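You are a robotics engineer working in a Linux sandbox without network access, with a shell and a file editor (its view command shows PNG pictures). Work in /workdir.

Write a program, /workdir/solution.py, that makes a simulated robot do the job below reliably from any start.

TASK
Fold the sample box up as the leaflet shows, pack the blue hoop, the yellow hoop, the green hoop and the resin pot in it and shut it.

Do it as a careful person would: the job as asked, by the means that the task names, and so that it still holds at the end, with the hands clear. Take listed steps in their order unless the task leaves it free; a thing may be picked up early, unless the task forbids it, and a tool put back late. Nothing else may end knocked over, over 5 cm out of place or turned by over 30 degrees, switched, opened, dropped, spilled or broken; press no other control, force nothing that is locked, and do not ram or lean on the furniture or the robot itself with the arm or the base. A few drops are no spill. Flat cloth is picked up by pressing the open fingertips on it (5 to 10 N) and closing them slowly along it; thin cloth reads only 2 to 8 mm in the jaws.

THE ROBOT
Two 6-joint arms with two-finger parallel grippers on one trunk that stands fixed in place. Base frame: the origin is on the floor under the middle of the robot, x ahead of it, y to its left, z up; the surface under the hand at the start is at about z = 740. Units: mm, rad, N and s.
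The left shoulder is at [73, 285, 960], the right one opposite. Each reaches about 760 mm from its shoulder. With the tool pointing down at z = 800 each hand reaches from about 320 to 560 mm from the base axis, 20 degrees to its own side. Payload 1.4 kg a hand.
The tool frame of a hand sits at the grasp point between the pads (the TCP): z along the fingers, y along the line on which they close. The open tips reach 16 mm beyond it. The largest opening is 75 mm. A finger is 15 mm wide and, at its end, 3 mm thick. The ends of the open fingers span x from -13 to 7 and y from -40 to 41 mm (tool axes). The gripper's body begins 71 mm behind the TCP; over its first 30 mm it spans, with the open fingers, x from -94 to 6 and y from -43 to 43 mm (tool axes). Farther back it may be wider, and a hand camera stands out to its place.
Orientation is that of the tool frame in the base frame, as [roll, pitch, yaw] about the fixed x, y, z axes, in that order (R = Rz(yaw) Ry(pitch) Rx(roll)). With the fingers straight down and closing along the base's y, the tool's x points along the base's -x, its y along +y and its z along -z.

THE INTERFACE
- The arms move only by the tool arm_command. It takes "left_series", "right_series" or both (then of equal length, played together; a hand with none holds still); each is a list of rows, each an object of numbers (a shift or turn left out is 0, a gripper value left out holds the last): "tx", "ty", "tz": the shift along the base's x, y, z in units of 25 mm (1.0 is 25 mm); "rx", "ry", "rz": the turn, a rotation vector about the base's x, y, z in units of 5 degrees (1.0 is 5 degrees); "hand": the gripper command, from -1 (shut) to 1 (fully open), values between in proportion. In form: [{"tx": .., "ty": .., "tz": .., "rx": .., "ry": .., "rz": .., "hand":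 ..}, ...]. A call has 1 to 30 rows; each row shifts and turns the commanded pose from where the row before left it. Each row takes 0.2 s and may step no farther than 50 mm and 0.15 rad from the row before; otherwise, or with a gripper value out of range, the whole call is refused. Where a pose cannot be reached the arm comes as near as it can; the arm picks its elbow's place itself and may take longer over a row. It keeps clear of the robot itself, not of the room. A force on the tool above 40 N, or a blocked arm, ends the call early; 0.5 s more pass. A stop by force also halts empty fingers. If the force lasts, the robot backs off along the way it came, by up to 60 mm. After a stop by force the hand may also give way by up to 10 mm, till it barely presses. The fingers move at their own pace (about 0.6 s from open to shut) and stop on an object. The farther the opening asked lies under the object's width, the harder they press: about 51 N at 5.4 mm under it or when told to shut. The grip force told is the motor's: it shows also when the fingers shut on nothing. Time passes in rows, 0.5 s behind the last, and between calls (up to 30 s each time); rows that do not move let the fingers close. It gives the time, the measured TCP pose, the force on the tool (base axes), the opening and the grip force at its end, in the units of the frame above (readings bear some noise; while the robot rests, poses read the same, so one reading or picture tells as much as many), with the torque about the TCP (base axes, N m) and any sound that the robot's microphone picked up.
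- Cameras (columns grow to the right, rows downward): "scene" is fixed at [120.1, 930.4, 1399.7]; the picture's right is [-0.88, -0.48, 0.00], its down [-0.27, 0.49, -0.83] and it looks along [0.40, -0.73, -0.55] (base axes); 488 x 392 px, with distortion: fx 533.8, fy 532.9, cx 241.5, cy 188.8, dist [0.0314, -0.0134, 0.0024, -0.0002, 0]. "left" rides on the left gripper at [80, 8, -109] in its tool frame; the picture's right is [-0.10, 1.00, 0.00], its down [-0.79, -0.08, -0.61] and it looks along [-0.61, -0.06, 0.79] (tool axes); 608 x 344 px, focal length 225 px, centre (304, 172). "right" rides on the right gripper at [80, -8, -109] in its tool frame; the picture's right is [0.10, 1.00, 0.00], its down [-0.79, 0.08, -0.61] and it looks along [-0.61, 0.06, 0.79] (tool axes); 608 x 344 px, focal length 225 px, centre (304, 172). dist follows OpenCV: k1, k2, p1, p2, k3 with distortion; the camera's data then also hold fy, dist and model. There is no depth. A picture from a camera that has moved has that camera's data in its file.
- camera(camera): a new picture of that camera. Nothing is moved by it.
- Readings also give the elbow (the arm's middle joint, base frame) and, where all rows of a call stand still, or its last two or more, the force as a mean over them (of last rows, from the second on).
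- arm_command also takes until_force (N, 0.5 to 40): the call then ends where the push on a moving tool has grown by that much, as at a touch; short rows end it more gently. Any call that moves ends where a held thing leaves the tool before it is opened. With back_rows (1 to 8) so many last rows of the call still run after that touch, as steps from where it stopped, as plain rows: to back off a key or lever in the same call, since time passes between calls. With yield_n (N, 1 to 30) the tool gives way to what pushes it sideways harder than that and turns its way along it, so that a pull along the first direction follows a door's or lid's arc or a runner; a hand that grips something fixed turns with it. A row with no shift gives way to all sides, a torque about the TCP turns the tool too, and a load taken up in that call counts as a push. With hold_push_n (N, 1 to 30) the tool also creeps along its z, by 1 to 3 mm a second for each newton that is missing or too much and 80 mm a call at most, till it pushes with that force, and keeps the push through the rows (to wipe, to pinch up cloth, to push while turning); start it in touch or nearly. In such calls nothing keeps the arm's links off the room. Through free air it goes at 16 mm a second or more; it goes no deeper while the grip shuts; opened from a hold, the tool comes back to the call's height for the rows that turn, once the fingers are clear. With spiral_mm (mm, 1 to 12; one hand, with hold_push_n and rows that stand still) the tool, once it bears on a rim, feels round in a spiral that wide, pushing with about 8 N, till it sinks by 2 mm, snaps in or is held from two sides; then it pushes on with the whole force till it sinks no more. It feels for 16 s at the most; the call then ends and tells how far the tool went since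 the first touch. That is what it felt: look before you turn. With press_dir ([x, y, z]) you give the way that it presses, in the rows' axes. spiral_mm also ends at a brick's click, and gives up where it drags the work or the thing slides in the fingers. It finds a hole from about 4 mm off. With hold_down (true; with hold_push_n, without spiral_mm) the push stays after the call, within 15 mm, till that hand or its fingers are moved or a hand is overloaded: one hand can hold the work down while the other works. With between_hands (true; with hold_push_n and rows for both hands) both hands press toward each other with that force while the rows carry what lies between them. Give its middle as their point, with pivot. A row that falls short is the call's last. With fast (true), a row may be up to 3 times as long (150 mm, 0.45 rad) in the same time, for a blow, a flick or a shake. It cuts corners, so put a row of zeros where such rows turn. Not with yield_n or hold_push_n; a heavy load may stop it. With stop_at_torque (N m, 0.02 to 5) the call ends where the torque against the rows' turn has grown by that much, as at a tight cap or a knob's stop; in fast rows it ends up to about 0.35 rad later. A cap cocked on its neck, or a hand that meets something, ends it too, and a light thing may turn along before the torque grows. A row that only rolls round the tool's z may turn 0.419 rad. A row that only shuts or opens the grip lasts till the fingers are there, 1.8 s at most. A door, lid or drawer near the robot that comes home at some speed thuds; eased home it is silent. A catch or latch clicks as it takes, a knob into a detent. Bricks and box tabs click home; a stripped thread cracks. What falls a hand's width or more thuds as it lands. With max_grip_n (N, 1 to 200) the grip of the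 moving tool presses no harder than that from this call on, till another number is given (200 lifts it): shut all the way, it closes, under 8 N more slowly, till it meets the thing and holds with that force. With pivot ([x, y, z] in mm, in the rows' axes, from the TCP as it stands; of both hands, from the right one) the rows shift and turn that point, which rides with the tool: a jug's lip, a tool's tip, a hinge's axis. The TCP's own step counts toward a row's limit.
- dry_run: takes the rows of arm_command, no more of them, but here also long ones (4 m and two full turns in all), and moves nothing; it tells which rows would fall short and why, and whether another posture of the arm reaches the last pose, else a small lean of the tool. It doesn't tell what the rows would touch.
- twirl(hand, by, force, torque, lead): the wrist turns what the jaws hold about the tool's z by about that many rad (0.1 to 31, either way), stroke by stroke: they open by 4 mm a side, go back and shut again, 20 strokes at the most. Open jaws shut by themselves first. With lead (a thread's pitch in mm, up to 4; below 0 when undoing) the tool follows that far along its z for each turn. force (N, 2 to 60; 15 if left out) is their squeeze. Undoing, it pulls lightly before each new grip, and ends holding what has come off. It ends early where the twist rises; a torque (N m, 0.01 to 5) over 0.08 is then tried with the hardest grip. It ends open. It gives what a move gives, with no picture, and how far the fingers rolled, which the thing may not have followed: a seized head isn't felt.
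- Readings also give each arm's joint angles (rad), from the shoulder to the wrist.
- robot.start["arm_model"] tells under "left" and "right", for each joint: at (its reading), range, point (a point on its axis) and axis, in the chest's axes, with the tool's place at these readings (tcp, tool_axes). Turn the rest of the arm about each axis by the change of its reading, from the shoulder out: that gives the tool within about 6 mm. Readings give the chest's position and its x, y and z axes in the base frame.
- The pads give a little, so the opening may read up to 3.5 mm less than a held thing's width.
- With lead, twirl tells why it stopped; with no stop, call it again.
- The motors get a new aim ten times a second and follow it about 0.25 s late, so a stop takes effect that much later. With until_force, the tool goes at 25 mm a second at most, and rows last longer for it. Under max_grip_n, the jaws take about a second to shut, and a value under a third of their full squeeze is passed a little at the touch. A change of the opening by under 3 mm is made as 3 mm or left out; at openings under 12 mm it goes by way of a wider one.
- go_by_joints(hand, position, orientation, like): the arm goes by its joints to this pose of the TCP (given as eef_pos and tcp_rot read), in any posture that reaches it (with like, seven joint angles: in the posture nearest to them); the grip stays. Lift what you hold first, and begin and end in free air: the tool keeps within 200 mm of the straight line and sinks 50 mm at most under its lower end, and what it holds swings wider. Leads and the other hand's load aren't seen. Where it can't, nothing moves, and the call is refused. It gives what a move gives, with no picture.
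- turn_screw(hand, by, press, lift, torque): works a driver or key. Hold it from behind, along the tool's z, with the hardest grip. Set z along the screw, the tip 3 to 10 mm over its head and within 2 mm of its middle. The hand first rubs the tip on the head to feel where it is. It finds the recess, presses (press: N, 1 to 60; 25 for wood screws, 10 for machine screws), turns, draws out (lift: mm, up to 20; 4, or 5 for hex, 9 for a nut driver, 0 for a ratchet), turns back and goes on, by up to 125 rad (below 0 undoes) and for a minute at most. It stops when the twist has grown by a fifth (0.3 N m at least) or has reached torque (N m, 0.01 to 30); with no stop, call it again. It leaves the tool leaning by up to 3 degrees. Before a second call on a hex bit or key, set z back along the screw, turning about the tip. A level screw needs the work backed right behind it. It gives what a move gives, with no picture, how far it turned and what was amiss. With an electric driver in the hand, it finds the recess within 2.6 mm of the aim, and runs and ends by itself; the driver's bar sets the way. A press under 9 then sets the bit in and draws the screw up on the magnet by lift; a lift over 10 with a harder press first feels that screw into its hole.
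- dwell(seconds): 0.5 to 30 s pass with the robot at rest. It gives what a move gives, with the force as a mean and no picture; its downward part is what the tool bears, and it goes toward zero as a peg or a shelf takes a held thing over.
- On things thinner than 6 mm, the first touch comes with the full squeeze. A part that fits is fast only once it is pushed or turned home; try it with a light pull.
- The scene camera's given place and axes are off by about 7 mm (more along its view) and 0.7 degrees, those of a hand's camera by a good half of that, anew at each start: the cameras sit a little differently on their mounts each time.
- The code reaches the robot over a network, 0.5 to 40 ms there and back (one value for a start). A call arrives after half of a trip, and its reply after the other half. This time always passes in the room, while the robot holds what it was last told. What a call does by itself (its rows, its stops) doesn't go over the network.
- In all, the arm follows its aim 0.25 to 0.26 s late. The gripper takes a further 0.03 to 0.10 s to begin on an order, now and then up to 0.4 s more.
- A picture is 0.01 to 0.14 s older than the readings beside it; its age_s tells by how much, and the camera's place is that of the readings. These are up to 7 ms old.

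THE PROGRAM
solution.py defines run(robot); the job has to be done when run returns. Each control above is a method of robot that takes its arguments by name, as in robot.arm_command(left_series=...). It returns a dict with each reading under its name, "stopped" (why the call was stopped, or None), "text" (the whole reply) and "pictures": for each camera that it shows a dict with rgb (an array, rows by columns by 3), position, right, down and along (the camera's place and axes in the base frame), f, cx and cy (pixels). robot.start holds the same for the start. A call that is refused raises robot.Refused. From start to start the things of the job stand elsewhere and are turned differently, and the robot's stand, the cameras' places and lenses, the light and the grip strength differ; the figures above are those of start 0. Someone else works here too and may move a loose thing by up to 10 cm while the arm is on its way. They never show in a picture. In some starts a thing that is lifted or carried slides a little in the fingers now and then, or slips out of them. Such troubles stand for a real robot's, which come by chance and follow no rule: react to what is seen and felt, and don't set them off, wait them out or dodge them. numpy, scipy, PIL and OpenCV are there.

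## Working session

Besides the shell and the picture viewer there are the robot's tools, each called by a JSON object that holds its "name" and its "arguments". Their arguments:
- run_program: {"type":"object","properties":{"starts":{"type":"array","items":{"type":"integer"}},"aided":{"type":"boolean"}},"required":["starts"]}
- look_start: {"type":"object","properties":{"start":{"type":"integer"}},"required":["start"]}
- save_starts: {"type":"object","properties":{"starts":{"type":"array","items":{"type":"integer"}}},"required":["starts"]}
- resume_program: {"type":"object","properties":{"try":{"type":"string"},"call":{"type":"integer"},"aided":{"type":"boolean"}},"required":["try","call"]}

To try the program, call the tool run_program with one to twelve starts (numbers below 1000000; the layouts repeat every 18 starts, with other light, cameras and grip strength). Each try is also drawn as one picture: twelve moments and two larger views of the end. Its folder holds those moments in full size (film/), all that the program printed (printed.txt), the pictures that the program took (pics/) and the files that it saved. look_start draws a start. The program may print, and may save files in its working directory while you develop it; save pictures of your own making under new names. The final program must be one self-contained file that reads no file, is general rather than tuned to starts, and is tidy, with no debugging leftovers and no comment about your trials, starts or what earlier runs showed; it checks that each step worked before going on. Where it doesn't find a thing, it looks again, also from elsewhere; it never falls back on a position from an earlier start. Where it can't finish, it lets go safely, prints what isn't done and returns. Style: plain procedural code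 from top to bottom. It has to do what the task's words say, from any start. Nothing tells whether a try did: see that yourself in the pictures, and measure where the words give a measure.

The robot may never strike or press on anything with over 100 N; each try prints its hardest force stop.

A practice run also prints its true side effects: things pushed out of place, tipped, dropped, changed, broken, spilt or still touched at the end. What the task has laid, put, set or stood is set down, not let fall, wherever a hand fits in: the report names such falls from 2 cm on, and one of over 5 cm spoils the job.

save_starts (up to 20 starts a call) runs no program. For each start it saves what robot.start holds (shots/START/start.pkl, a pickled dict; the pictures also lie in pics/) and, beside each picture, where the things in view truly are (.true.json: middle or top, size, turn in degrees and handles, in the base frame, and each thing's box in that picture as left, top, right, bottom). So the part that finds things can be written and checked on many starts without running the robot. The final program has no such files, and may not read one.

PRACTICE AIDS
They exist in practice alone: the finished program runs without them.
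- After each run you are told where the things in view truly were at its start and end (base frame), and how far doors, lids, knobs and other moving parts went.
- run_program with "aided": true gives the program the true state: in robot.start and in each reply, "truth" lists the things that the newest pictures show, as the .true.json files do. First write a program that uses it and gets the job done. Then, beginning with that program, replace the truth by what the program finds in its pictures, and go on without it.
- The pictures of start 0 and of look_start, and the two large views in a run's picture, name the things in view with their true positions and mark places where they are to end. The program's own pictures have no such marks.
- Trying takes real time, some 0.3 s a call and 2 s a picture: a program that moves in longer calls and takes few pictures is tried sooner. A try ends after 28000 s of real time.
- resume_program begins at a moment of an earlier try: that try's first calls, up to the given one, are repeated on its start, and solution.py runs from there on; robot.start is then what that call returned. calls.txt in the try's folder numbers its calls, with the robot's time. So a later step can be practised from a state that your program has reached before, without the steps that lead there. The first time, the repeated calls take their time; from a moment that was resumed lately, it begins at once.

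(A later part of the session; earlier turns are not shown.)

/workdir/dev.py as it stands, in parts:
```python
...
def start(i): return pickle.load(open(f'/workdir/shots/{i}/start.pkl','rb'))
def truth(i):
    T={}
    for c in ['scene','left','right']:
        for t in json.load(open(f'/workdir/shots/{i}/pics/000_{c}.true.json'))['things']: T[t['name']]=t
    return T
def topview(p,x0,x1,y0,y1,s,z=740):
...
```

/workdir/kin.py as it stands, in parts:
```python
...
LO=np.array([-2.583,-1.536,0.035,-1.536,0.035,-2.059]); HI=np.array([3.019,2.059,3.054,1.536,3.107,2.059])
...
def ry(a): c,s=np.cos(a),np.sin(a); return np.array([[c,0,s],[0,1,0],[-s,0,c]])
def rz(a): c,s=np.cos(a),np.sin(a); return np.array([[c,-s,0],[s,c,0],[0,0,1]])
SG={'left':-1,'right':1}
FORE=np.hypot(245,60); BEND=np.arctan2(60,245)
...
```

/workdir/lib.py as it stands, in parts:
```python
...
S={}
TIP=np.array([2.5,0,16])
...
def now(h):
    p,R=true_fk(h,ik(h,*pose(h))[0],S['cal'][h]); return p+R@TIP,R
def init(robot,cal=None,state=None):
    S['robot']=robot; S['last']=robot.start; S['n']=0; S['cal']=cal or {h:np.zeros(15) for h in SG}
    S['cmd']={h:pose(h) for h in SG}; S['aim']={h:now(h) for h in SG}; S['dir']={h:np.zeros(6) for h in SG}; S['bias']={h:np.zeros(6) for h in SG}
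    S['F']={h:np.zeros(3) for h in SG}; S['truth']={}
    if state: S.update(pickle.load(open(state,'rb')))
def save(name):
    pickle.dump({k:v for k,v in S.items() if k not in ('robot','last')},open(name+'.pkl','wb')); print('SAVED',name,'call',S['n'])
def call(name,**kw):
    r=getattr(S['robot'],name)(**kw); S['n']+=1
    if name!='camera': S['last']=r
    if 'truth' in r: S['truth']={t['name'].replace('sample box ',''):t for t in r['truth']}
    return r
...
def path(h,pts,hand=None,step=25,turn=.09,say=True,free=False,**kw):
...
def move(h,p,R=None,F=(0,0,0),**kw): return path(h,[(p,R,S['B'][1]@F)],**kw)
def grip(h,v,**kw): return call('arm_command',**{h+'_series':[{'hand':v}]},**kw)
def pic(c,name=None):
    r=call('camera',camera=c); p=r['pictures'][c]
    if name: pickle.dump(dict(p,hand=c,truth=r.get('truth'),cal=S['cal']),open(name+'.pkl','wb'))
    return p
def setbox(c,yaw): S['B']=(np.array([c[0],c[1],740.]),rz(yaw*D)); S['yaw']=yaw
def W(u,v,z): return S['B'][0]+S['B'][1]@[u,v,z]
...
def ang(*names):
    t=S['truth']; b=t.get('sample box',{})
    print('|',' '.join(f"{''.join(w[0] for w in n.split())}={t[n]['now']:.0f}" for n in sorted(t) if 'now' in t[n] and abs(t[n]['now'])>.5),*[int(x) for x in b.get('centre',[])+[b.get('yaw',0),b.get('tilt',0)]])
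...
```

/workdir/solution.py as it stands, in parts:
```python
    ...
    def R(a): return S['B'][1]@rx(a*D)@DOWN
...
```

```bash
cd /workdir && ls v runs runs/012_start0 runs/012_start0/film; cat show.py; cat half.txt | head -50; cat t3.py; cat t7.py
```

```text
runs:
002_start0
003_start0
004_start0
004_start14
005_start0
006_start0
007_start0
008_start0
009_start0
010_start0
011_start0
012_start0

runs/012_start0:
calls.txt
film
film.png
l1.pkl
pics
printed.txt
s1.pkl
solution.py

runs/012_start0/film:
00_0s.png
01_6s.png
02_6s.png
03_14s.png
04_19s.png
05_19s.png
06_22s.png
07_22s.png
08_30s.png
09_36s.png
10_36s.png
11_36s.png

v:
a.png
b.png
c.png
mosaic.png
import sys,pickle,cv2,numpy as np,glob
d=sorted(glob.glob(f'/workdir/runs/{sys.argv[1]}*'))[0]; s=float(sys.argv[2]); cols=int(sys.argv[3]); ims=[]
for n in sys.argv[4:]:
    p=pickle.load(open(f'{d}/{n}.pkl','rb')); im=p['rgb'][:,:,::-1]
    im=cv2.resize(im,(608,344)) if p.get('hand')=='scene' else im[::-1,::-1]
    im=cv2.resize((255*(im/255)**.8).astype('u1'),None,fx=s,fy=s,interpolation=cv2.INTER_CUBIC if s>1 else cv2.INTER_AREA); cv2.putText(im,n,(5,20),0,.7,(0,0,255),2); ims.append(im)
while len(ims)%cols: ims.append(ims[0]*0)
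cv2.imwrite('/workdir/v/a.png',np.vstack([np.hstack(ims[r:r+cols]) for r in range(0,len(ims),cols)]))
-1.713000000000000114e+02 0.000000000000000000e+00
-1.713000000000000114e+02 2.900000000000000000e+01
-1.743000000000000114e+02 3.100000000000000000e+01
-1.743000000000000114e+02 6.400000000000000000e+01
-1.713000000000000114e+02 6.600000000000000000e+01
-1.713000000000000114e+02 8.070000000000000284e+01
-1.240000000000000000e+02 8.350000000000000000e+01
-1.210000000000000000e+02 8.350000000000000000e+01
-1.210000000000000000e+02 9.000000000000000000e+01
-1.260000000000000000e+02 9.000000000000000000e+01
-1.260000000000000000e+02 1.225000000000000000e+02
-1.045000000000000000e+02 1.330000000000000000e+02
-6.700000000000000000e+01 1.330000000000000000e+02
-6.700000000000000000e+01 1.350000000000000000e+02
6.700000000000000000e+01 1.350000000000000000e+02
6.700000000000000000e+01 1.330000000000000000e+02
1.010000000000000000e+02 1.330000000000000000e+02
1.207000000000000028e+02 1.225000000000000000e+02
1.207000000000000028e+02 9.000000000000000000e+01
1.240000000000000000e+02 8.300000000000000000e+01
1.255000000000000000e+02 9.200000000000000000e+01
1.300000000000000000e+02 9.850000000000000000e+01
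1.450000000000000000e+02 1.105000000000000000e+02
1.660000000000000000e+02 1.220000000000000000e+02
2.225000000000000000e+02 1.220000000000000000e+02
2.375000000000000000e+02 8.300000000000000000e+01
2.454000000000000057e+02 8.300000000000000000e+01
2.454000000000000057e+02 7.700000000000000000e+01
2.841999999999999886e+02 6.500000000000000000e+01
2.841999999999999886e+02 0.000000000000000000e+00
from dev import *
from kin import *
from lib import rv,ex,D
import glob,sys
from scipy.ndimage import map_coordinates
HALF=np.array([(-171.5,0),(-171.5,30),(-174,31),(-174,64),(-171.5,65),(-171.5,81.5),(-117,81.5),(-117,88),(-124,88),(-124,121),(-103,133),(-67,133),(-67,135),(67,135),(67,133),(101,133),(120,121),(120,88),(124,85),(130,98),(145,110),(162,118),(218,118),(232,82),(245,82),(245,77),(284,65),(284,0)])
try: HALF=np.loadtxt('half.txt')
except Exception: pass
OUT=np.vstack([HALF,(HALF*[1,-1])[::-1][1:]])
def samples(step=5):
    P=[];N=[]
    for a,b in zip(OUT[:-1],OUT[1:]):
        L=np.linalg.norm(b-a)
        if L<9: continue
        n=int(L/step); t=(b-a)/L
        for s in np.linspace(2,L-2,n): P.append(np.r_[a+t*s,2.8]); N.append([-t[1],t[0],0])
    return np.array(P),np.array(N)
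P,N=samples()
def proj(p,Rc,tc,X):
    C=(X-tc)@Rc; return C[:,:2]/C[:,2:]*p['f']+[p['cx'],p['cy']],C
def fit(p,Rc,tc):
    im=p['rgb'].astype('f4'); ch=cv2.GaussianBlur(im[...,0]-im[...,2],(0,0),.7); br=cv2.GaussianBlur(im.max(2),(0,0),1)
    for w in (30,30,20,20,12,8,5,3,3,3):
        uv,C=proj(p,Rc,tc,P); n=proj(p,Rc,tc,P+np.c_[N[:,1],-N[:,0],N[:,2]])[0]-uv; n=np.c_[-n[:,1],n[:,0]]; n/=np.linalg.norm(n,axis=1)[:,None]
        n*=np.sign(((proj(p,Rc,tc,P+N)[0]-uv)*n).sum(1))[:,None]
        s=np.arange(-w-5,w+5.1,.5); Q=uv[:,None]+n[:,None]*s[:,None]
        c=map_coordinates(ch,[Q[...,1],Q[...,0]],order=1,cval=np.nan); b=map_coordinates(br,[Q[...,1],Q[...,0]],order=1,cval=0)
        g=np.nan_to_num(c[:,8:-12]-c[:,12:-8])*(b[:,20:]>100)*(c[:,:-20]>20)
        k=g.argmax(1); i=np.arange(len(k)); ok=(g[i,k]>12)&(k>0)&(k<g.shape[1]-1)&(C[:,2]>20)
        kk=np.clip(k,1,g.shape[1]-2); a_,b_,c_=g[i,kk-1],g[i,kk],g[i,kk+1]
        d=s[10:-10][k]+.25*(a_-c_)/np.minimum(a_-2*b_+c_,-1e-3)
        tgt=((uv*n).sum(1)+d)[ok]
        for _ in range(4):
            def res(x): return (proj(p,ex(x[:3])@Rc,tc+x[3:],P[ok])[0]*n[ok]).sum(1)-tgt
            r=res(np.zeros(6)); J=np.array([(res(e*1e-4)-r)/1e-4 for e in np.eye(6)]).T
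            W=1/(1+(r/(w/5))**2)
            x=-np.linalg.solve((J.T*W)@J+np.diag([1e3]*3+[.01]*3)*w/3,(J.T*W)@r)
            Rc=ex(x[:3])@Rc; tc=tc+x[3:]
    return Rc,tc,np.median(abs(r)),ok.sum()
if __name__=='__main__':
  out={}; acc=0; wt=0
  for d,c,yaw in (('runs/004_start0',[375.2,17,740],9.8),('runs/004_start14',[459,78,740],-1.6)):
    B=rz(yaw*D)
    for f in sorted(glob.glob(d+'/[lr]*.pkl')):
        p=pickle.load(open(f,'rb')); R0=np.array([p['right'],p['down'],p['along']]).T
        Rc,tc,e,n=fit(p,B.T@R0,B.T@(p['position']-c))
        R1=B@Rc; t1=B@tc+c; h=f.split('/')[-1][:-6]
        tcp=np.array(p['last'][h+'_eef_pos']); tt=t1+R1@R0.T@(tcp-p['position'])
        print(f[5:],round(e,2),n,'rot',rv(R1@R0.T)/D,'tool',rv(R0.T@R1)/D,'tcp',tt-tcp)
        out[f]=(R1,t1,e,n)
        if e<.45 and n>100:
            q=dict(p,position=tc,right=Rc[:,0],down=Rc[:,1],along=Rc[:,2])
            im=np.rot90(topview(q,-190,300,-150,150,.3,2.8),-1).astype('f4')
            U,V=np.meshgrid(np.arange(300,-190,-.3)[::-1],np.arange(150,-150,-.3)); dd=(U-tc[0])**2+(V-tc[1])**2+tc[2]**2
            w=cv2.erode((cv2.blur(im.max(2),(15,15))>85).astype('u1'),np.ones((31,31)))*(tc[2]/dd**1.5*1e4)**2
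            acc=acc+im*w[...,None]; wt=wt+w
  pickle.dump(out,open('fits.pkl','wb'))
  im=np.clip(acc/(wt[...,None]+1e-12),0,255).astype('u1')[:,:,::-1].copy(); cv2.imwrite('v/mosaic.png',im)
  for u in range(-180,300,10): cv2.line(im,(round((u+190)/.3),0),(round((u+190)/.3),20 if u%50==0 else 8),(0,0,255))
  for v in range(-150,150,10): cv2.line(im,(0,round((150-v)/.3)),(20 if v%50==0 else 8,round((150-v)/.3)),(0,0,255))
  for q in OUT: cv2.circle(im,(round((q[0]+190)/.3),round((150-q[1])/.3)),2,(0,0,255),-1)
  cv2.imwrite('v/a.png',im)
from lib import *
from scipy.optimize import least_squares
import t6
F=pickle.load(open('fits.pkl','rb')); np.set_printoptions(precision=2)
from dev import start
for d,i in (('004_start0',0),('004_start14',14)):
  cal={}
  for h in SG:
    data=[(pic_q(h,pickle.load(open(f,'rb'))),F[f][0],F[f][1]) for f in sorted(F) if f'{d}/{h}' in f]
    uv=t6.tips(start(i)['pictures'][h]['rgb'],((215,275),(335,395)))
    def res(x):
        out=[]
        for q,R1,t1 in data:
            tc,Rc=true_cam(h,q,x); X=t1+R1@[0,0,150]
            out.append(np.r_[rv(R1@Rc.T)/D/.3,(Rc@R1.T@(X-t1)+tc-X)/1.])
        C=(np.array([[6.5,-39.4,16],[6.5,39.4,16]])-MT[h]-x[12:15])@ex(x[9:12]*D)@MR[h]
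        e=C[:,:2]/C[:,2:]*225+[304,172]-uv
        return np.r_[np.ravel(out),x/np.r_[[3]*6,[15]*3,[.5]*3,[4]*3],e.ravel()/.4]
    s=least_squares(res,np.zeros(15),loss='soft_l1',f_scale=2); r=s.fun[:-19].reshape(-1,6)
    print(d,h,s.x,np.median(abs(r),0)*1.48,s.fun[-4:]*.4); cal[h]=s.x
  pickle.dump(cal,open(f'cal{i}.pkl','wb'))
```

```bash
cd /workdir && cat > t8.py <<'E'
from dev import *
from kin import rz
ims=[]
for i in range(18):
    t=truth(i)['sample box']; s=start(i); c=np.array(t['centre'][:2]+[0]); B=rz(np.radians(t['yaw']+90))
    p=s['pictures']['scene']
    q=dict(p,position=B.T@(np.array(p['position'])-c),right=B.T@p['right'],down=B.T@p['down'],along=B.T@p['along'])
    im=topview(q,-300,420,-400,500,3)[:,:,::-1].copy()
    for u in range(-300,420,100): cv2.line(im,(0,round((420-u)/3)),(300,round((420-u)/3)),(0,0,255) if u==0 else (255,150,0))
    for v in range(-400,500,100): cv2.line(im,(round((500-v)/3),0),(round((500-v)/3),240),(0,0,255) if v==0 else (255,150,0))
    cv2.putText(im,f"{i} {c[0]:.0f},{c[1]:.0f} {t['yaw']+90:.0f}",(5,232),0,.55,(0,255,255),2); ims.append(im)
cv2.imwrite('v/a.png',np.vstack([np.hstack((ims+[ims[0]*0]*2)[r:r+5]) for r in range(0,20,5)]))
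E
python3 t8.py
```

```text
(no output)
```

View /workdir/v/a.png

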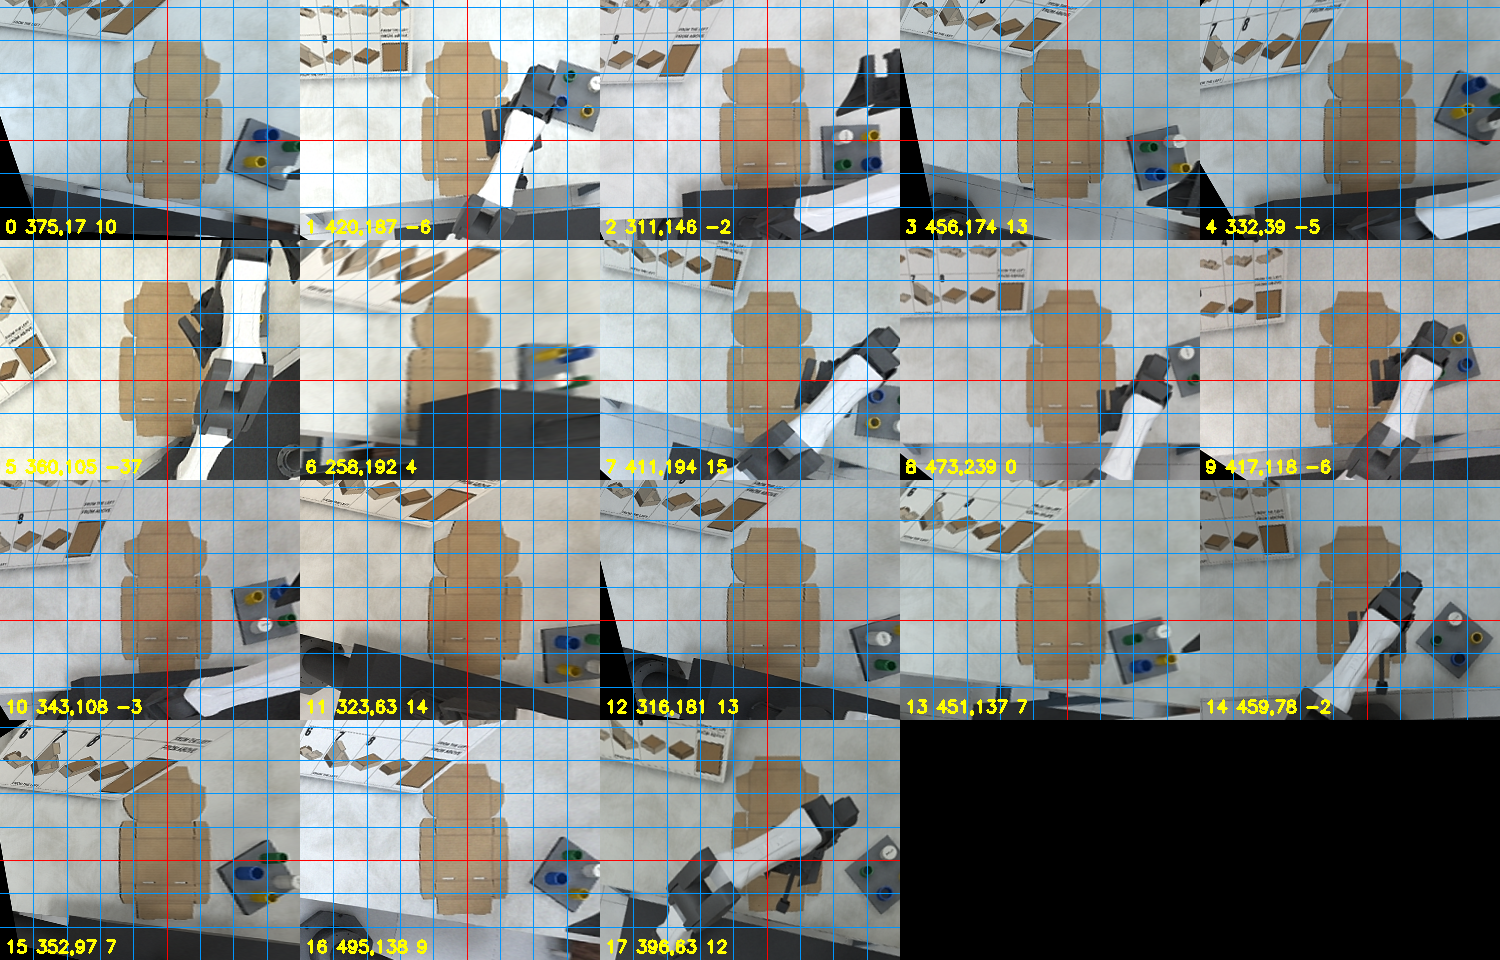

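```bash
cd /workdir && cat > t9.py <<'E'
from dev import *
from kin import *
D=np.pi/180
def ikv(h,p,R):
    g=SG[h]; c=p-R@np.array([44,0,166.4])-[60,-300*g,960.]
    a=np.arctan2(c[...,1],c[...,0]); ca,sa=np.cos(a)[...,None],np.sin(a)[...,None]
    X=ca*R[...,0,:]+sa*R[...,1,:]; Y=ca*R[...,1,:]-sa*R[...,0,:]; Z=R[...,2,:]+0*X
    pit=np.arctan2(X[...,2],Z[...,2])%(2*np.pi); b=-np.arcsin(np.clip(Y[...,2],-1,1))
    n0=np.cos(pit)*X[...,0]-np.sin(pit)*Z[...,0]; n1=np.cos(b)*Y[...,0]+np.sin(b)*(np.sin(pit)*X[...,0]+np.cos(pit)*Z[...,0])
    r=np.hypot(c[...,0],c[...,1])-20-74*np.sin(pit); zz=c[...,2]-74*np.cos(pit); d=np.hypot(r,zz)
    e=np.arccos(np.clip((d*d-264**2-FORE**2)/(2*264*FORE),-1,1))
    q2=np.arctan2(r,zz)-np.arctan2(FORE*np.sin(e),264+FORE*np.cos(e))
    q=np.stack([g*a,q2,e+BEND,pit-q2-e-BEND,np.pi/2+g*b,g*np.arctan2(n1,n0)],-1)
    return q,np.minimum(np.minimum(q-LO,HI-q).min(-1),(264+FORE-d)/150)
def frame(e,s,t,lam):
    z=np.array([0,0,1.]); a=np.cross(e,z); y=s*e
    return Rot.from_rotvec(a*t*D).as_matrix()@np.array([np.cross(y,-z),y,-z]).T@ry(-lam*D)
PAN={'ls':((0,86.5),(0,1)),'rs':((0,-86.5),(0,-1)),'in':((-121,0),(-1,0)),'lw':((195,81.7),(0,1)),'rw':((195,-81.7),(0,-1)),'fl':((245.4,0),(1,0))}
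def best(c,yaw,name,tmax):
    B=rz(yaw*D); O=B@np.r_[PAN[name][0],0]+[*c,742]; e=B@np.r_[PAN[name][1],0]; out=[]
    for h in SG:
        o=(-9,)
        for s in (1,-1):
            for lam in range(-20,41,10):
                ts=np.array([-3,15,30,tmax]); Rs=np.array([frame(e,s,t,lam) for t in ts])
                P=O+Rs@np.array([-2.5,s*26,-16]); m=ikv(h,P,Rs)[1].min()
                o=max(o,(round(m,2),s,lam))
        out.append(o)
    return out
if __name__=='__main__':
  print(frame(np.array([0,1.,0]),1,0,30)[:,2])
  for i in range(18):
    t=truth(i)['sample box']; c=t['centre'][:2]; yaw=t['yaw']+90
    print(i,[int(x) for x in c+[yaw]],end=' ')
    for n in PAN:
        b=best(c,yaw,n,45); print(n,*[f"{h}{m:.2f}/{l}" for h,(m,s,l) in zip('LR',b) if m>.03],end=' | ')
    print()
E
python3 t9.py
```

```text
[ 0.5        0.        -0.8660254]
0 [375, 17, 10] ls L0.56/40 R0.62/40 | rs L0.44/40 R0.63/30 | in L0.67/20 R0.54/40 | lw L0.23/40 | rw R0.12/40 | fl | 
1 [420, 187, -6] ls L0.74/10 | rs L0.88/20 | in L0.27/-20 R0.27/40 | lw L0.63/40 | rw L0.41/40 | fl | 
2 [311, 146, -2] ls L0.65/10 | rs L0.82/0 | in L0.46/0 R0.62/40 | lw L0.68/40 | rw L0.83/40 | fl | 
3 [456, 174, 13] ls L0.70/20 | rs L0.71/30 | in L0.42/40 | lw L0.34/40 | rw | fl | 
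4 [332, 39, -5] ls L0.64/20 R0.28/40 | rs L0.67/30 R0.44/40 | in L0.54/20 R0.70/20 | lw L0.58/40 | rw L0.24/40 R0.14/40 | fl | 
5 [360, 105, -37] ls L0.81/20 | rs L0.76/0 | in L0.26/-20 R0.86/40 | lw L0.61/40 | rw L0.69/40 | fl R0.49/40 | 
6 [258, 192, 4] ls L0.58/-10 | rs L0.72/-10 | in L0.49/-20 R0.64/40 | lw L0.70/20 | rw L0.79/30 | fl L0.43/40 | 
7 [411, 194, 15] ls L0.71/20 | rs L0.75/20 | in L0.45/20 | lw L0.65/40 | rw L0.34/40 | fl | 
8 [473, 239, 0] ls L0.75/30 | rs L0.89/30 | in L0.12/-20 | lw L0.36/40 | rw L0.17/40 | fl | 
9 [417, 118, -6] ls L0.69/20 | rs L0.78/30 | in L0.34/40 R0.57/40 | lw L0.45/40 | rw L0.18/40 | fl | 
10 [343, 108, -3] ls L0.65/10 | rs L0.75/10 R0.15/40 | in L0.42/10 R0.63/30 | lw L0.66/40 | rw L0.50/40 | fl | 
11 [323, 63, 14] ls L0.40/20 R0.52/40 | rs L0.60/30 R0.64/30 | in L0.70/10 R0.55/40 | lw L0.54/40 | rw L0.35/40 R0.09/40 | fl L0.22/40 | 
12 [316, 181, 13] ls L0.54/0 | rs L0.71/0 R0.10/40 | in L0.52/0 R0.48/40 | lw L0.65/30 | rw L0.75/40 | fl L0.21/40 | 
13 [451, 137, 7] ls L0.69/20 | rs L0.68/30 | in L0.45/40 R0.05/40 | lw L0.28/40 | rw | fl | 
14 [459, 78, -2] ls L0.63/30 | rs L0.73/40 R0.15/40 | in L0.34/40 R0.38/40 | lw L0.07/40 | rw | fl | 
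15 [352, 97, 7] ls L0.60/20 R0.11/40 | rs L0.68/20 R0.48/40 | in L0.49/10 R0.54/40 | lw L0.59/40 | rw L0.37/40 | fl | 
16 [495, 138, 9] ls L0.63/30 | rs L0.63/40 | in L0.38/40 | lw | rw | fl | 
17 [396, 63, 12] ls L0.57/30 R0.33/40 | rs L0.60/40 R0.55/40 | in L0.60/20 R0.48/40 | lw L0.33/40 | rw | fl | 
```

```bash
cd /workdir && cat > prim.py <<'E'
from lib import *
from t9 import ikv,frame
UP=np.array([0,0,1.])
def setopen(h,o,**kw): return grip(h,o/37.5-1,**kw)
def choose(hands,fn,lams=range(-20,41,10)):
    best=(-9,)
    for h in hands:
        for s in (1,-1):
            for lam in lams:
                ps=fn(s,lam); R=np.array([p[1] for p in ps]); P=np.array([p[0] for p in ps])-R@TIP
                m=ikv(h,P,R)[1].min(); best=max(best,(min(m,.35)-abs(lam-10)/400,m,h,s,lam))
    print('choose',best[1:]); return best[2:]
def raise_panel(hands,O,e,L,target,back=23,roll=40):
    a=np.cross(e,UP)
    def at(x,z,t,s,lam,y=0):
        R=frame(e,s,t,lam); return O+e*x+UP*z+R@[-4*np.sign(lam),s*y,0],R
    h,s,lam=choose(hands,lambda s,lam:[at(0,0,-2,s,lam,30),at(0,0,roll,s,lam,30),at(0,70,0,s,lam),at(0,25,target+back-90,s,lam)])
    o=73; x=L+3.5-o
    move(h,*at(x,75,-1.5,s,lam,o/2),hand=o/37.5-1,free=True)
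    move(h,*at(x,9,-1.5,s,lam,o/2),free=True)
    move(h,*at(x,-3,-1.5,s,lam,o/2),until_force=3,step=3)
    F=(0,0,-18)
    move(h,None,F=F)
    r=grip(h,-1,max_grip_n=10); o=r[h+'_opening']; print(o,r[h+'_grip_force'])
    p,R=now(h); q=p-R@[-4*np.sign(lam),s*o/2,0]-O; x=q@e; print('inner',x,q[2])
    def chord(t): return -x*np.cos(t*D)+np.sqrt(L*L-(x*np.sin(t*D))**2)+o-L+x
    for ts in ((0,2,4,7,10),(15,20,25),(30,35,roll)):
        r=path(h,[(*at(x,.5,t,s,lam,chord(t)/2),np.array(F)) for t in ts],step=3); print(r[h+'_opening'],r[h+'_grip_force'])
    pic('scene','s1')
    setopen(h,70)
    move(h,*at(x,12,roll,s,lam,35))
    a0=roll+np.degrees(np.arcsin(-x/L*np.sin(roll*D)))-back; print('rest',a0)
    path(h,[at(18,25,20,s,lam),at(22,12,0,s,lam)],free=True)
    save('s1')
    move(h,*at(L*np.cos(a0*D)/2,4.5,0,s,lam),free=True)
    r=grip(h,-1,max_grip_n=12); print(r[h+'_opening'],r[h+'_grip_force']); ang()
    d=L*np.sin(a0*D)-4.5
    for b in np.linspace(a0,90,4)[1:]:
        z=L*np.sin(b*D)-d
        r=move(h,*at((L*np.cos(b*D)+z/np.tan(b*D))/2,z,0,s,lam),step=3); print(r[h+'_opening'],r[h+'_grip_force'])
    r=grip(h,-1,max_grip_n=30); print(r[h+'_opening'],r[h+'_grip_force']); ang()
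    def arc(t,rr=L-d): return at(-rr*np.sin(t*D),rr*np.cos(t*D),t,s,lam)
    move(h,*arc(target+back-90),turn=.05)
    pic(h,'c1')
    move(h,*arc(target-90),turn=.05)
    setopen(h,20); ang()
    move(h,*arc(target-90,85),free=True)
E
cat > solution.py <<'E'
import sys; sys.path.insert(0,'/workdir')
from prim import *
def run(robot):
    init(robot,pickle.load(open('/workdir/cal0.pkl','rb'))); setbox([375.2,17],9.8)
    raise_panel(['left'],W(0,86.5,1.4),S['B'][1]@[0,1,0],48.5,90)
    save('s2')
E
cat >> lib.py <<'E'
E
```

```text
(no output)
```

{"name": "run_program", "arguments": {"starts": [0], "aided": true}}

```text
start 0: the program ran to its end; ended at 42 s after 23 calls; force stops 0; side effects: none; picture: runs/013_start0/film.png
truly, at the start (base frame, mm): sample box middle [375.0, 17.0, 741.0], turned -80.0 degrees; blue hoop middle [428.0, -212.0, 758.0], turned 169.0 degrees; sample box inside top [377.0, 17.0, 743.0], turned -80.0 degrees; yellow hoop middle [350.0, -197.0, 758.0], turned 169.0 degrees; green hoop middle [413.0, -295.0, 758.0], turned 169.0 degrees; resin pot middle [334.0, -280.0, 759.0], turned 169.0 degrees; sample box front wall middle [283.0, 1.0, 741.0], turned to -0.0 degrees (shut 90.0, open 0.0); sample box wall top middle [256.0, -3.0, 741.0], turned to -0.0 degrees (shut 90.0, open 0.0); sample box inner wall middle [230.0, -8.0, 741.0], turned to -0.0 degrees (shut 90.0, open 0.0); sample box left front ear middle [263.0, 110.0, 741.0], turned to -0.0 degrees (shut 90.0, open 0.0); sample box right front ear middle [300.0, -108.0, 741.0], turned to -0.0 degrees (shut 90.0, open 0.0); sample board middle [381.0, -246.0, 744.0], turned 169.0 degrees; sample box left side middle [357.0, 126.0, 741.0],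 turned to 0.0 degrees (shut 90.0, open 0.0); sample box right side middle [394.0, -92.0, 741.0], turned to 0.0 degrees (shut 90.0, open 0.0); sample box back wall middle [467.0, 33.0, 741.0], turned to -0.0 degrees (shut 90.0, open 0.0); sample box left back ear middle [448.0, 141.0, 741.0], turned to 0.0 degrees (shut 90.0, open 0.0)
truly, at the end (base frame, mm): sample box middle [377.0, -22.0, 742.0], turned -84.0 degrees; blue hoop middle [427.0, -220.0, 758.0], turned 173.0 degrees; sample box inside top [379.0, -22.0, 743.0], turned -84.0 degrees; yellow hoop middle [348.0, -209.0, 758.0], turned 172.0 degrees; green hoop middle [416.0, -303.0, 758.0], turned 173.0 degrees; resin pot middle [337.0, -291.0, 759.0], turned 172.0 degrees; sample box left side middle [367.0, 85.0, 753.0], turned to 27.4 degrees (shut 90.0, open 0.0); sample box left front ear middle [272.0, 76.0, 753.0], turned to -0.0 degrees (shut 90.0, open 0.0); sample box left back ear middle [459.0, 94.0, 753.0], turned to 0.0 degrees (shut 90.0, open 0.0); sample box front wall middle [284.0, -32.0, 742.0], turned to 0.0 degrees (shut 90.0, open 0.0); sample box back wall middle [470.0, -13.0, 742.0], turned to -0.0 degrees (shut 90.0, open 0.0); sample box wall top middle [257.0, -34.0, 742.0], turned to 0.0 degrees (shut 90.0, open 0.0); sample box inner wall middle [230.0, -37.0, 742.0], turned to -0.0 degrees (shut 90.0, open 0.0); sample box left lid wing middle [551.0, 95.0, 742.0], turned to 0.0 degrees (shut 90.0, open 0.0); sample box lid middle [558.0, -4.0, 742.0], turned to 0.0 degrees (shut 90.0, open 0.0); sample board middle [382.0, -256.0, 744.0], turned 173.0 degrees
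truly, parts that move: sample box front wall turns from 90 (shut) to 0 (open) degrees: -0 at the start, -0 to -0 on the way, 0 at the end; sample box wall top turns from 90 (shut) to 0 (open) degrees: -0 at the start, -0 to -0 on the way, 0 at the end; sample box inner wall turns from 90 (shut) to 0 (open) degrees: -0 at the start, -0 to -0 on the way, -0 at the end; sample box left front ear turns from 90 (shut) to 0 (open) degrees: -0 at the start, -0 to -0 on the way, -0 at the end; sample box right front ear turns from 90 (shut) to 0 (open) degrees: -0 at the start, -0 to -0 on the way, -0 at the end; sample box left side turns from 90 (shut) to 0 (open) degrees: 0 at the start, 0 to 61.6 on the way, 27.4 at the end; sample box right side turns from 90 (shut) to 0 (open) degrees: 0 at the start, 0 to 0.1 on the way, 0.1 at the end; sample box back wall turns from 90 (shut) to 0 (open) degrees: -0 at the start, -0 to -0 on the way, -0 at the end
choose (np.float64(0.38388954908491923), 'left', 1, 20)
1 l aim [  3.8 102.   76.8] err [-4.3  3.5 -0. ] F [-0.6  0.4  0.1]  |  375 17 741 -80 0
2 l aim [  3.8 102.   10.8] err [ 0.2 -0.1 -0.1] F [-0.6  1.   0.3]  |  375 17 741 -80 0
3 l aim [  3.8 102.   -1.2] err [ 3.5 -0.8  4.1] F [-1.7  0.3  3.4] stopped in row 5 (left hand): the force on the tool changed by as much as w |  375 17 741 -80 0
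4 l aim [  7.3 101.2   2.9] err [-2.7  1.9 -2.6] F [-3.1 -2.  25.8]  |  375 17 742 -80 0
71.8 10.5
inner -18.706345704075922 -1.8725088612258105
6 l aim [  3.8 102.7   9.4] err [ 0.7 -2.  -2.4] F [-0.6  4.9 26.5]  | ls=16 375 18 741 -80 0
70.0 16.4
7 l aim [ 3.8 98.7 17.8] err [ 0.8 -2.4 -2.4] F [ 0.3 -0.4 25. ]  | ls=40 375 18 741 -80 0
66.6 6.6
8 l aim [ 3.8 92.2 24.1] err [ 2.9 -3.3 -2.8] F [ 0.5 -3.5 23.8]  | ls=62 375 18 741 -80 0
59.6 4.3
11 l aim [ 3.8 93.7 36.9] err [ 2.5  1.1 -0.8] F [ 1.  -1.6 -0.8]  | ls=27 375 18 742 -80 0
rest 31.35456895235955
12 l aim [  3.8 108.5  14.8] err [ 0.4  1.6 -0.9] F [ 1.2 -0.8 -0.2]  | ls=27 375 18 742 -80 0
SAVED s1 call 12
13 l aim [  3.8 107.2   7.3] err [-0.4  0.2 -1. ] F [-1.8  0.8  0.9]  | ls=27 375 18 742 -80 0
33.6 9.4
| ls=31 376 9 741 -81 0
15 l aim [  3.8 108.7  19.7] err [-1.1 -0.4  0.9] F [ 0.6 -0.2 -1.2]  | ls=28 377 1 742 -80 0
14.8 0.4
16 l aim [ 3.8 99.  27.7] err [1.4 0.2 0.9] F [ 0.3  1.7 -0.4]  | ls=39 378 -5 742 -82 0
7.8 13.1
17 l aim [ 3.8 86.5 30.5] err [1.  2.8 0.4] F [-0.1  3.3  1. ]  | ls=42 378 -14 742 -82 0
7.2 10.5
6.0 38.5
| ls=43 378 -13 741 -82 0
19 l aim [ 3.8 75.1 28.2] err [2.1 4.7 3.7] F [-0.6  2.1  0.6] stopped in row 9 (left hand): the held thing left the tool; the commanded p | ls=27 377 -22 742 -84 0
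21 l aim [ 3.8 86.5 30.5] err [-0.5 -0.4 -0.2] F [ 1.7 -1.  -0.6]  | ls=27 377 -22 742 -84 0
| ls=27 377 -22 742 -84 0
23 l aim [ 3.8 86.5 87.8] err [-0.9 -0.7 -0.5] F [-0.6 -0.7 -0.5]  | ls=27 377 -22 742 -84 0
SAVED s2 call 23
```

```bash
cd /workdir && cat > solution.py <<'E'
import sys; sys.path.insert(0,'/workdir')
from prim import *
def run(robot):
    init(robot,state='/workdir/runs/013_start0/s1.pkl')
    h,s,lam='left',1,20; O,e,L=W(0,86.5,1.4),S['B'][1]@[0,1,0],48.5
    def at(x,z,t,y=0):
        R=frame(e,s,t,lam); return O+e*x+UP*z+R@[-4*np.sign(lam),s*y,0],R
    o=73; x=L*np.cos(27*D)+4-o
    move(h,*at(x,9,2,o/2),hand=o/37.5-1,free=True)
    move(h,*at(x,-3,2,o/2),until_force=3,step=3)
    F=(0,0,-18)
    move(h,None,F=F)
    r=grip(h,-1,max_grip_n=10); o=r[h+'_opening']; print(o,r[h+'_grip_force'])
    p,R=now(h); q=p-R@[-4*np.sign(lam),s*o/2,0]-O; x=q@e; print('inner',x,q[2])
    for t in (10,15,20,25,30,35):
        r=path(h,[(*at(x,.5,t,o/2-1),np.array(F))],step=3); o=r[h+'_opening']; print(o,r[h+'_grip_force'])
    save('s2')
    pic('scene','s1')
    setopen(h,70); ang()
    for k in range(2): call('dwell',seconds=5); ang()
    for o in (45,35,28,22,16):
        r=setopen(h,o,max_grip_n=25); print(r[h+'_opening'],r[h+'_grip_force']); r=path(h,[(*at(x,.5,35,o/2),np.array(F))],step=3)
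        setopen(h,60); r=path(h,[(*at(x,.5,35,30),np.array(F))],step=3)
E
```

```text
(no output)
```

{"name": "resume_program", "arguments": {"try": "013_start0", "call": 12, "aided": true}}

```text
start 0: the program ran to its end; ended at 84 s after 34 calls; force stops 0; side effects: sample box is still touched; picture: runs/014_start0/film.png
truly, at the start (base frame, mm): sample box middle [375.0, 17.0, 741.0], turned -80.0 degrees; blue hoop middle [428.0, -212.0, 758.0], turned 169.0 degrees; sample box inside top [377.0, 17.0, 743.0], turned -80.0 degrees; yellow hoop middle [350.0, -197.0, 758.0], turned 169.0 degrees; green hoop middle [413.0, -295.0, 758.0], turned 169.0 degrees; resin pot middle [334.0, -280.0, 759.0], turned 169.0 degrees; sample box front wall middle [283.0, 1.0, 741.0], turned to -0.0 degrees (shut 90.0, open 0.0); sample box wall top middle [256.0, -3.0, 741.0], turned to -0.0 degrees (shut 90.0, open 0.0); sample box inner wall middle [230.0, -8.0, 741.0], turned to -0.0 degrees (shut 90.0, open 0.0); sample box left front ear middle [263.0, 110.0, 741.0], turned to -0.0 degrees (shut 90.0, open 0.0); sample box right front ear middle [300.0, -108.0, 741.0], turned to -0.0 degrees (shut 90.0, open 0.0); sample board middle [381.0, -246.0, 744.0], turned 169.0 degrees; sample box left side middle [357.0, 126.0, 741.0], turned to 0.0 degrees (shut 90.0, open 0.0); sample box right side middle [394.0, -92.0, 741.0], turned to 0.0 degrees (shut 90.0, open 0.0); sample box back wall middle [467.0, 33.0, 741.0], turned to -0.0 degrees (shut 90.0, open 0.0); sample box left back ear middle [448.0, 141.0, 741.0], turned to 0.0 degrees (shut 90.0, open 0.0)
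truly, at the end (base frame, mm): sample box middle [373.0, 18.0, 741.0], turned -80.0 degrees; blue hoop middle [428.0, -212.0, 758.0], turned 169.0 degrees; sample box inside top [374.0, 18.0, 743.0], turned -80.0 degrees; yellow hoop middle [350.0, -197.0, 758.0], turned 169.0 degrees; green hoop middle [413.0, -295.0, 758.0], turned 169.0 degrees; resin pot middle [334.0, -280.0, 759.0], turned 169.0 degrees; sample box left side middle [355.0, 122.0, 757.0], turned to 39.3 degrees (shut 90.0, open 0.0); sample box left back ear middle [446.0, 137.0, 757.0], turned to 0.0 degrees (shut 90.0, open 0.0); sample box left front ear middle [261.0, 105.0, 757.0], turned to -0.0 degrees (shut 90.0, open 0.0); sample box back wall middle [465.0, 34.0, 741.0], turned to 0.0 degrees (shut 90.0, open 0.0); sample box front wall middle [281.0, 2.0, 742.0], turned to 0.0 degrees (shut 90.0, open 0.0); sample box wall top middle [254.0, -3.0, 742.0], turned to -0.0 degrees (shut 90.0, open 0.0); sample box inner wall middle [227.0, -7.0, 742.0], turned to -0.0 degrees (shut 90.0, open 0.0); sample box left lid wing middle [537.0, 148.0, 742.0], turned to 0.0 degrees (shut 90.0, open 0.0); sample box right side middle [392.0, -91.0, 742.0], turned to 0.0 degrees (shut 90.0, open 0.0); sample box lid middle [551.0, 49.0, 742.0], turned to -0.0 degrees (shut 90.0, open 0.0)
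truly, parts that move: sample box front wall turns from 90 (shut) to 0 (open) degrees: -0 at the start, -0 to -0 on the way, 0 at the end; sample box wall top turns from 90 (shut) to 0 (open) degrees: -0 at the start, -0 to -0 on the way, -0 at the end; sample box inner wall turns from 90 (shut) to 0 (open) degrees: -0 at the start, -0 to -0 on the way, -0 at the end; sample box left front ear turns from 90 (shut) to 0 (open) degrees: -0 at the start, -0 to -0 on the way, -0 at the end; sample box right front ear turns from 90 (shut) to 0 (open) degrees: -0 at the start, -0 to -0 on the way, -0 at the end; sample box left side turns from 90 (shut) to 0 (open) degrees: 0 at the start, 0 to 81.9 on the way, 39.3 at the end; sample box right side turns from 90 (shut) to 0 (open) degrees: 0 at the start, 0 to 0 on the way, 0 at the end; sample box back wall turns from 90 (shut) to 0 (open) degrees: -0 at the start, -0 to -0 on the way, 0 at the end
13 l aim [ 3.8 97.1 13. ] err [ 1.2  0.4 -0.5] F [-1.4  2.4  0. ]  | ls=27 375 17 742 -80 0
14 l aim [ 3.8 97.1  1. ] err [ 3.4 -1.5  4.8] F [-0.9  1.5  0.2] stopped in row 5 (left hand): the force on the tool changed by as much as w | ls=27 375 16 742 -80 0
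15 l aim [ 7.1 95.7  5.8] err [-2.8  0.6 -3.3] F [-1.5  5.1 23.1]  | ls=27 375 16 741 -80 0
71.0 9.4
inner -25.821748975472754 -0.9374100248138575
17 l aim [ 3.8 94.4  9.2] err [ 0.4 -0.5 -2. ] F [-0.3  2.1 26.6]  | ls=41 375 16 741 -80 0
68.2 6.1
18 l aim [ 3.8 92.3 11.8] err [ 0.3  0.1 -2.1] F [-0.4  0.8 26.9]  | ls=50 375 16 741 -80 0
65.4 10.3
19 l aim [ 3.8 90.  14. ] err [ 0.4 -0.7 -1.8] F [ 0.2  0.2 25.9]  | ls=59 375 16 741 -80 0
62.8 8.0
20 l aim [ 3.8 87.7 16. ] err [ 1.4 -0.5 -1.6] F [ 1.  -0.7 23.6]  | ls=67 375 16 741 -80 0
58.6 7.1
21 l aim [ 3.8 84.5 17.2] err [ 2.9  1.6 -0.9] F [ 1.2 -0.2 22.4]  | ls=76 375 16 741 -80 0
51.6 5.4
22 l aim [ 3.8 80.2 17.2] err [ 1.6  4.3 -0.4] F [ 1.1  0.  21.4]  | ls=82 375 16 741 -80 0
47.2 5.4
SAVED s2 call 22
| ls=39 375 16 741 -80 0
| ls=39 375 16 741 -80 0
| ls=39 375 16 741 -80 0
44.0 0.0
28 l aim [ 3.8 78.3 15.9] err [-0.1  8.6  0.1] F [ 2.1  3.3 19.9]  | ls=39 375 16 741 -80 0
30 l aim [ 3.8 84.5 20.2] err [0.8 8.8 0.9] F [ 0.7 -0.2 18.6]  | ls=39 375 16 741 -80 0
35.0 0.1
32 l aim [ 3.8 74.2 13.1] err [-0.6  9.7  0.1] F [ 0.8  2.1 19.2]  | ls=39 374 17 741 -80 0
34 l aim [ 3.8 84.5 20.2] err [0.2 8.9 0.7] F [-0.  -0.7 18.7]  | ls=39 374 17 741 -80 0
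28.8 0.0
36 l aim [ 3.8 71.4 11.1] err [-1.3 10.8  0. ] F [ 0.9  3.9 17.9]  | ls=39 374 17 741 -80 0
38 l aim [ 3.8 84.5 20.2] err [-0.5 10.2  1.2] F [ 1.1 -0.3 16.6]  | ls=39 374 17 741 -80 0
24.0 0.1
40 l aim [ 3.8 68.9  9.3] err [-2.1 11.4 -0.5] F [ 2.2  3.1 16.4]  | ls=39 373 18 741 -80 0
42 l aim [ 3.8 84.5 20.2] err [-1.6 11.1  0.9] F [ 1.3  0.2 16.7]  | ls=39 373 18 741 -80 0
14.4 0.0
44 l aim [ 3.8 66.4  7.6] err [-3.5 13.9 -0.1] F [ 1.1  4.  17.9]  | ls=39 373 18 741 -80 0
46 l aim [ 3.8 84.5 20.2] err [-2.3 12.8  1.1] F [ 1.3 -0.2 17.4]  | ls=39 373 18 741 -80 0
```

```bash
cd /workdir && cat > solution.py <<'E'
import sys; sys.path.insert(0,'/workdir')
from prim import *
def run(robot):
    init(robot,state='/workdir/runs/014_start0/s2.pkl')
    h,s,lam='left',1,20; O,e,L=W(0,86.5,1.4),S['B'][1]@[0,1,0],48.5
    def at(x,z,t,y=0):
        R=frame(e,s,t,lam); return O+e*x+UP*z+R@[-4*np.sign(lam),s*y,0],R
    setopen(h,70)
    path(h,[at(-20,15,35,35),at(-10,80,0)],hand=1)
    move('right',W(0,-50,90),T(75,30),hand=-1,free=True)
    move('right',W(0,-50,9),free=True)
    move('right',W(0,-50,-3),until_force=3,step=3)
    move('right',None,F=(0,0,-22))
    path(h,[at(60,70,0)],hand=-1,free=True)
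    path(h,[at(50,12,0)],free=True)
    save('s3')
    def arc(a,r=34): return at(r*np.cos(a*D)+3*np.sin(a*D),r*np.sin(a*D)-3*np.cos(a*D),0)
    path(h,[at(42,16,0),at(30,28,0),at(15,34,0)],step=4)
    for a in (100,120,140,155,170):
        path(h,[arc(b) for b in (a-20,a-10,a)],step=4); p=S['aim'][h][0]
        path(h,[arc(b) for b in range(a,69,-10)]+[at(25,30,0)],step=10)
        path(h,[arc(b) for b in range(70,a,10)],step=6,say=False)
    path(h,[at(0,80,0)])
E
```

```text
(no output)
```

{"name": "resume_program", "arguments": {"try": "014_start0", "call": 22, "aided": true}}

```text
start 0: the program ran to its end; ended at 91 s after 25 calls; force stops 0; side effects: sample box is still touched; picture: runs/015_start0/film.png
truly, at the start (base frame, mm): sample box middle [375.0, 17.0, 741.0], turned -80.0 degrees; blue hoop middle [428.0, -212.0, 758.0], turned 169.0 degrees; sample box inside top [377.0, 17.0, 743.0], turned -80.0 degrees; yellow hoop middle [350.0, -197.0, 758.0], turned 169.0 degrees; green hoop middle [413.0, -295.0, 758.0], turned 169.0 degrees; resin pot middle [334.0, -280.0, 759.0], turned 169.0 degrees; sample box front wall middle [283.0, 1.0, 741.0], turned to -0.0 degrees (shut 90.0, open 0.0); sample box wall top middle [256.0, -3.0, 741.0], turned to -0.0 degrees (shut 90.0, open 0.0); sample box inner wall middle [230.0, -8.0, 741.0], turned to -0.0 degrees (shut 90.0, open 0.0); sample box left front ear middle [263.0, 110.0, 741.0], turned to -0.0 degrees (shut 90.0, open 0.0); sample box right front ear middle [300.0, -108.0, 741.0], turned to -0.0 degrees (shut 90.0, open 0.0); sample board middle [381.0, -246.0, 744.0], turned 169.0 degrees; sample box left side middle [357.0, 126.0, 741.0], turned to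 0.0 degrees (shut 90.0, open 0.0); sample box right side middle [394.0, -92.0, 741.0], turned to 0.0 degrees (shut 90.0, open 0.0); sample box back wall middle [467.0, 33.0, 741.0], turned to -0.0 degrees (shut 90.0, open 0.0); sample box left back ear middle [448.0, 141.0, 741.0], turned to 0.0 degrees (shut 90.0, open 0.0)
truly, at the end (base frame, mm): sample box middle [377.0, 9.0, 741.0], turned -79.0 degrees; sample box inside top [378.0, 10.0, 743.0], turned -79.0 degrees; yellow hoop middle [350.0, -197.0, 758.0], turned 169.0 degrees; resin pot middle [334.0, -280.0, 759.0], turned 169.0 degrees; sample box right side middle [397.0, -99.0, 742.0], turned to 0.0 degrees (shut 90.0, open 0.0); sample box left side middle [357.0, 113.0, 757.0], turned to 39.3 degrees (shut 90.0, open 0.0); sample box back wall middle [468.0, 26.0, 741.0], turned to 0.0 degrees (shut 90.0, open 0.0); sample box front wall middle [285.0, -8.0, 742.0], turned to 0.0 degrees (shut 90.0, open 0.0); sample box right back ear middle [488.0, -82.0, 742.0], turned to 0.0 degrees (shut 90.0, open 0.0); sample box right front ear middle [303.0, -117.0, 742.0], turned to 0.0 degrees (shut 90.0, open 0.0); sample box left back ear middle [449.0, 130.0, 757.0], turned to 0.0 degrees (shut 90.0, open 0.0); sample box left front ear middle [264.0, 95.0, 757.0], turned to -0.0 degrees (shut 90.0, open 0.0); sample box wall top middle [258.0, -13.0, 742.0], turned to -0.0 degrees (shut 90.0, open 0.0); sample box inner wall middle [231.0, -18.0, 742.0], turned to -0.0 degrees (shut 90.0, open 0.0); sample box lid middle [555.0, 42.0, 742.0], turned to -0.0 degrees (shut 90.0, open 0.0); sample box right lid wing middle [576.0, -55.0, 741.0], turned to 0.0 degrees (shut 90.0, open 0.0)
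truly, parts that move: sample box front wall turns from 90 (shut) to 0 (open) degrees: -0 at the start, -0 to -0 on the way, 0 at the end; sample box wall top turns from 90 (shut) to 0 (open) degrees: -0 at the start, -0 to -0 on the way, -0 at the end; sample box inner wall turns from 90 (shut) to 0 (open) degrees: -0 at the start, -0 to -0 on the way, -0 at the end; sample box left front ear turns from 90 (shut) to 0 (open) degrees: -0 at the start, -0 to -0 on the way, -0 at the end; sample box right front ear turns from 90 (shut) to 0 (open) degrees: -0 at the start, -0 to -0 on the way, 0 at the end; sample box left side turns from 90 (shut) to 0 (open) degrees: 0 at the start, 0 to 81.9 on the way, 39.3 at the end; sample box right side turns from 90 (shut) to 0 (open) degrees: 0 at the start, 0 to 0 on the way, 0 at the end; sample box back wall turns from 90 (shut) to 0 (open) degrees: -0 at the start, -0 to -0 on the way, 0 at the end
24 l aim [ 3.8 76.5 82.8] err [-0.3  2.7 -1.5] F [ 1.1 -1.5  0.5]  | ls=39 376 10 742 -80 0
25 r aim [  0. -50.  90.] err [-0.6 -0.1  0.2] F [-1.4 -0.8  1.4]  | ls=39 376 10 742 -80 0
26 r aim [  0. -50.   9.] err [-3.2  0.1  0. ] F [-0.8 -0.7  0.8]  | ls=39 376 10 742 -80 0
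27 r aim [  0. -50.  -3.] err [1.3 1.9 8. ] F [-1.4 -0.9  0.7] stopped in row 4 (right hand): the force on the tool changed by as much as  | ls=39 376 10 742 -80 0
28 r aim [  1.3 -48.1   5. ] err [-4.4 -2.7 -6.8] F [-4.2 -2.2 27.3]  | ls=39 376 10 741 -80 0
29 l aim [  3.8 146.5  72.8] err [-2.3  2.5 -2.4] F [-0.2 -1.5 -0.2]  | ls=39 376 10 741 -80 0
30 l aim [  3.8 136.5  14.8] err [-3.9 11.3 -2.8] F [-2.   3.   2.1]  | ls=24 376 10 741 -80 0
SAVED s3 call 30
31 l aim [  3.8 101.5  36.8] err [0.7 8.4 1.2] F [-1.2  5.8  3.2]  | ls=55 376 10 741 -80 0
32 l aim [ 3.8 83.6 36.8] err [ 0.5 22.9  2.7] F [-0.2  9.5  8.4]  | ls=59 376 10 741 -80 0
33 l aim [  3.8 111.5  32.8] err [0.8 3.5 1.3] F [1.8 2.6 1.4]  | ls=48 376 10 741 -80 0
35 l aim [ 3.8 72.1 33.7] err [-0.1 35.8  3.8] F [ 0.4 12.  11.7]  | ls=56 376 10 741 -80 0
36 l aim [  3.8 111.5  32.8] err [0.9 3.  1.6] F [0.8 2.3 2.1]  | ls=48 376 10 741 -80 0
38 l aim [ 3.8 62.4 26.9] err [-0.2 49.7  6.2] F [ 1.4 14.9 12.3]  | ls=48 376 10 741 -80 0
39 l aim [  3.8 111.5  32.8] err [1.  3.4 1. ] F [1.1 1.3 2.2]  | ls=48 376 10 741 -80 0
41 l aim [ 3.8 57.  19.9] err [-0.4 59.7  6.1] F [ 1.1 16.5 11.2]  | ls=36 376 10 741 -80 0
42 l aim [  3.8 111.5  32.8] err [1.  2.4 1.7] F [1.1 1.7 0.5]  | ls=49 376 10 741 -80 0
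44 l aim [ 3.8 53.5 11.6] err [-1.2 66.4  6.7] F [ 2.8 19.3 10.4]  | ls=27 376 10 741 -80 0
45 l aim [  3.8 111.5  32.8] err [0.9 2.  1.6] F [0.2 0.8 1. ]  | ls=49 376 9 741 -79 0
47 l aim [ 3.8 86.5 82.8] err [ 3.9 -8.2  2.1] F [ 1.2 -0.9 -0.3]  | ls=39 377 9 741 -79 0
```

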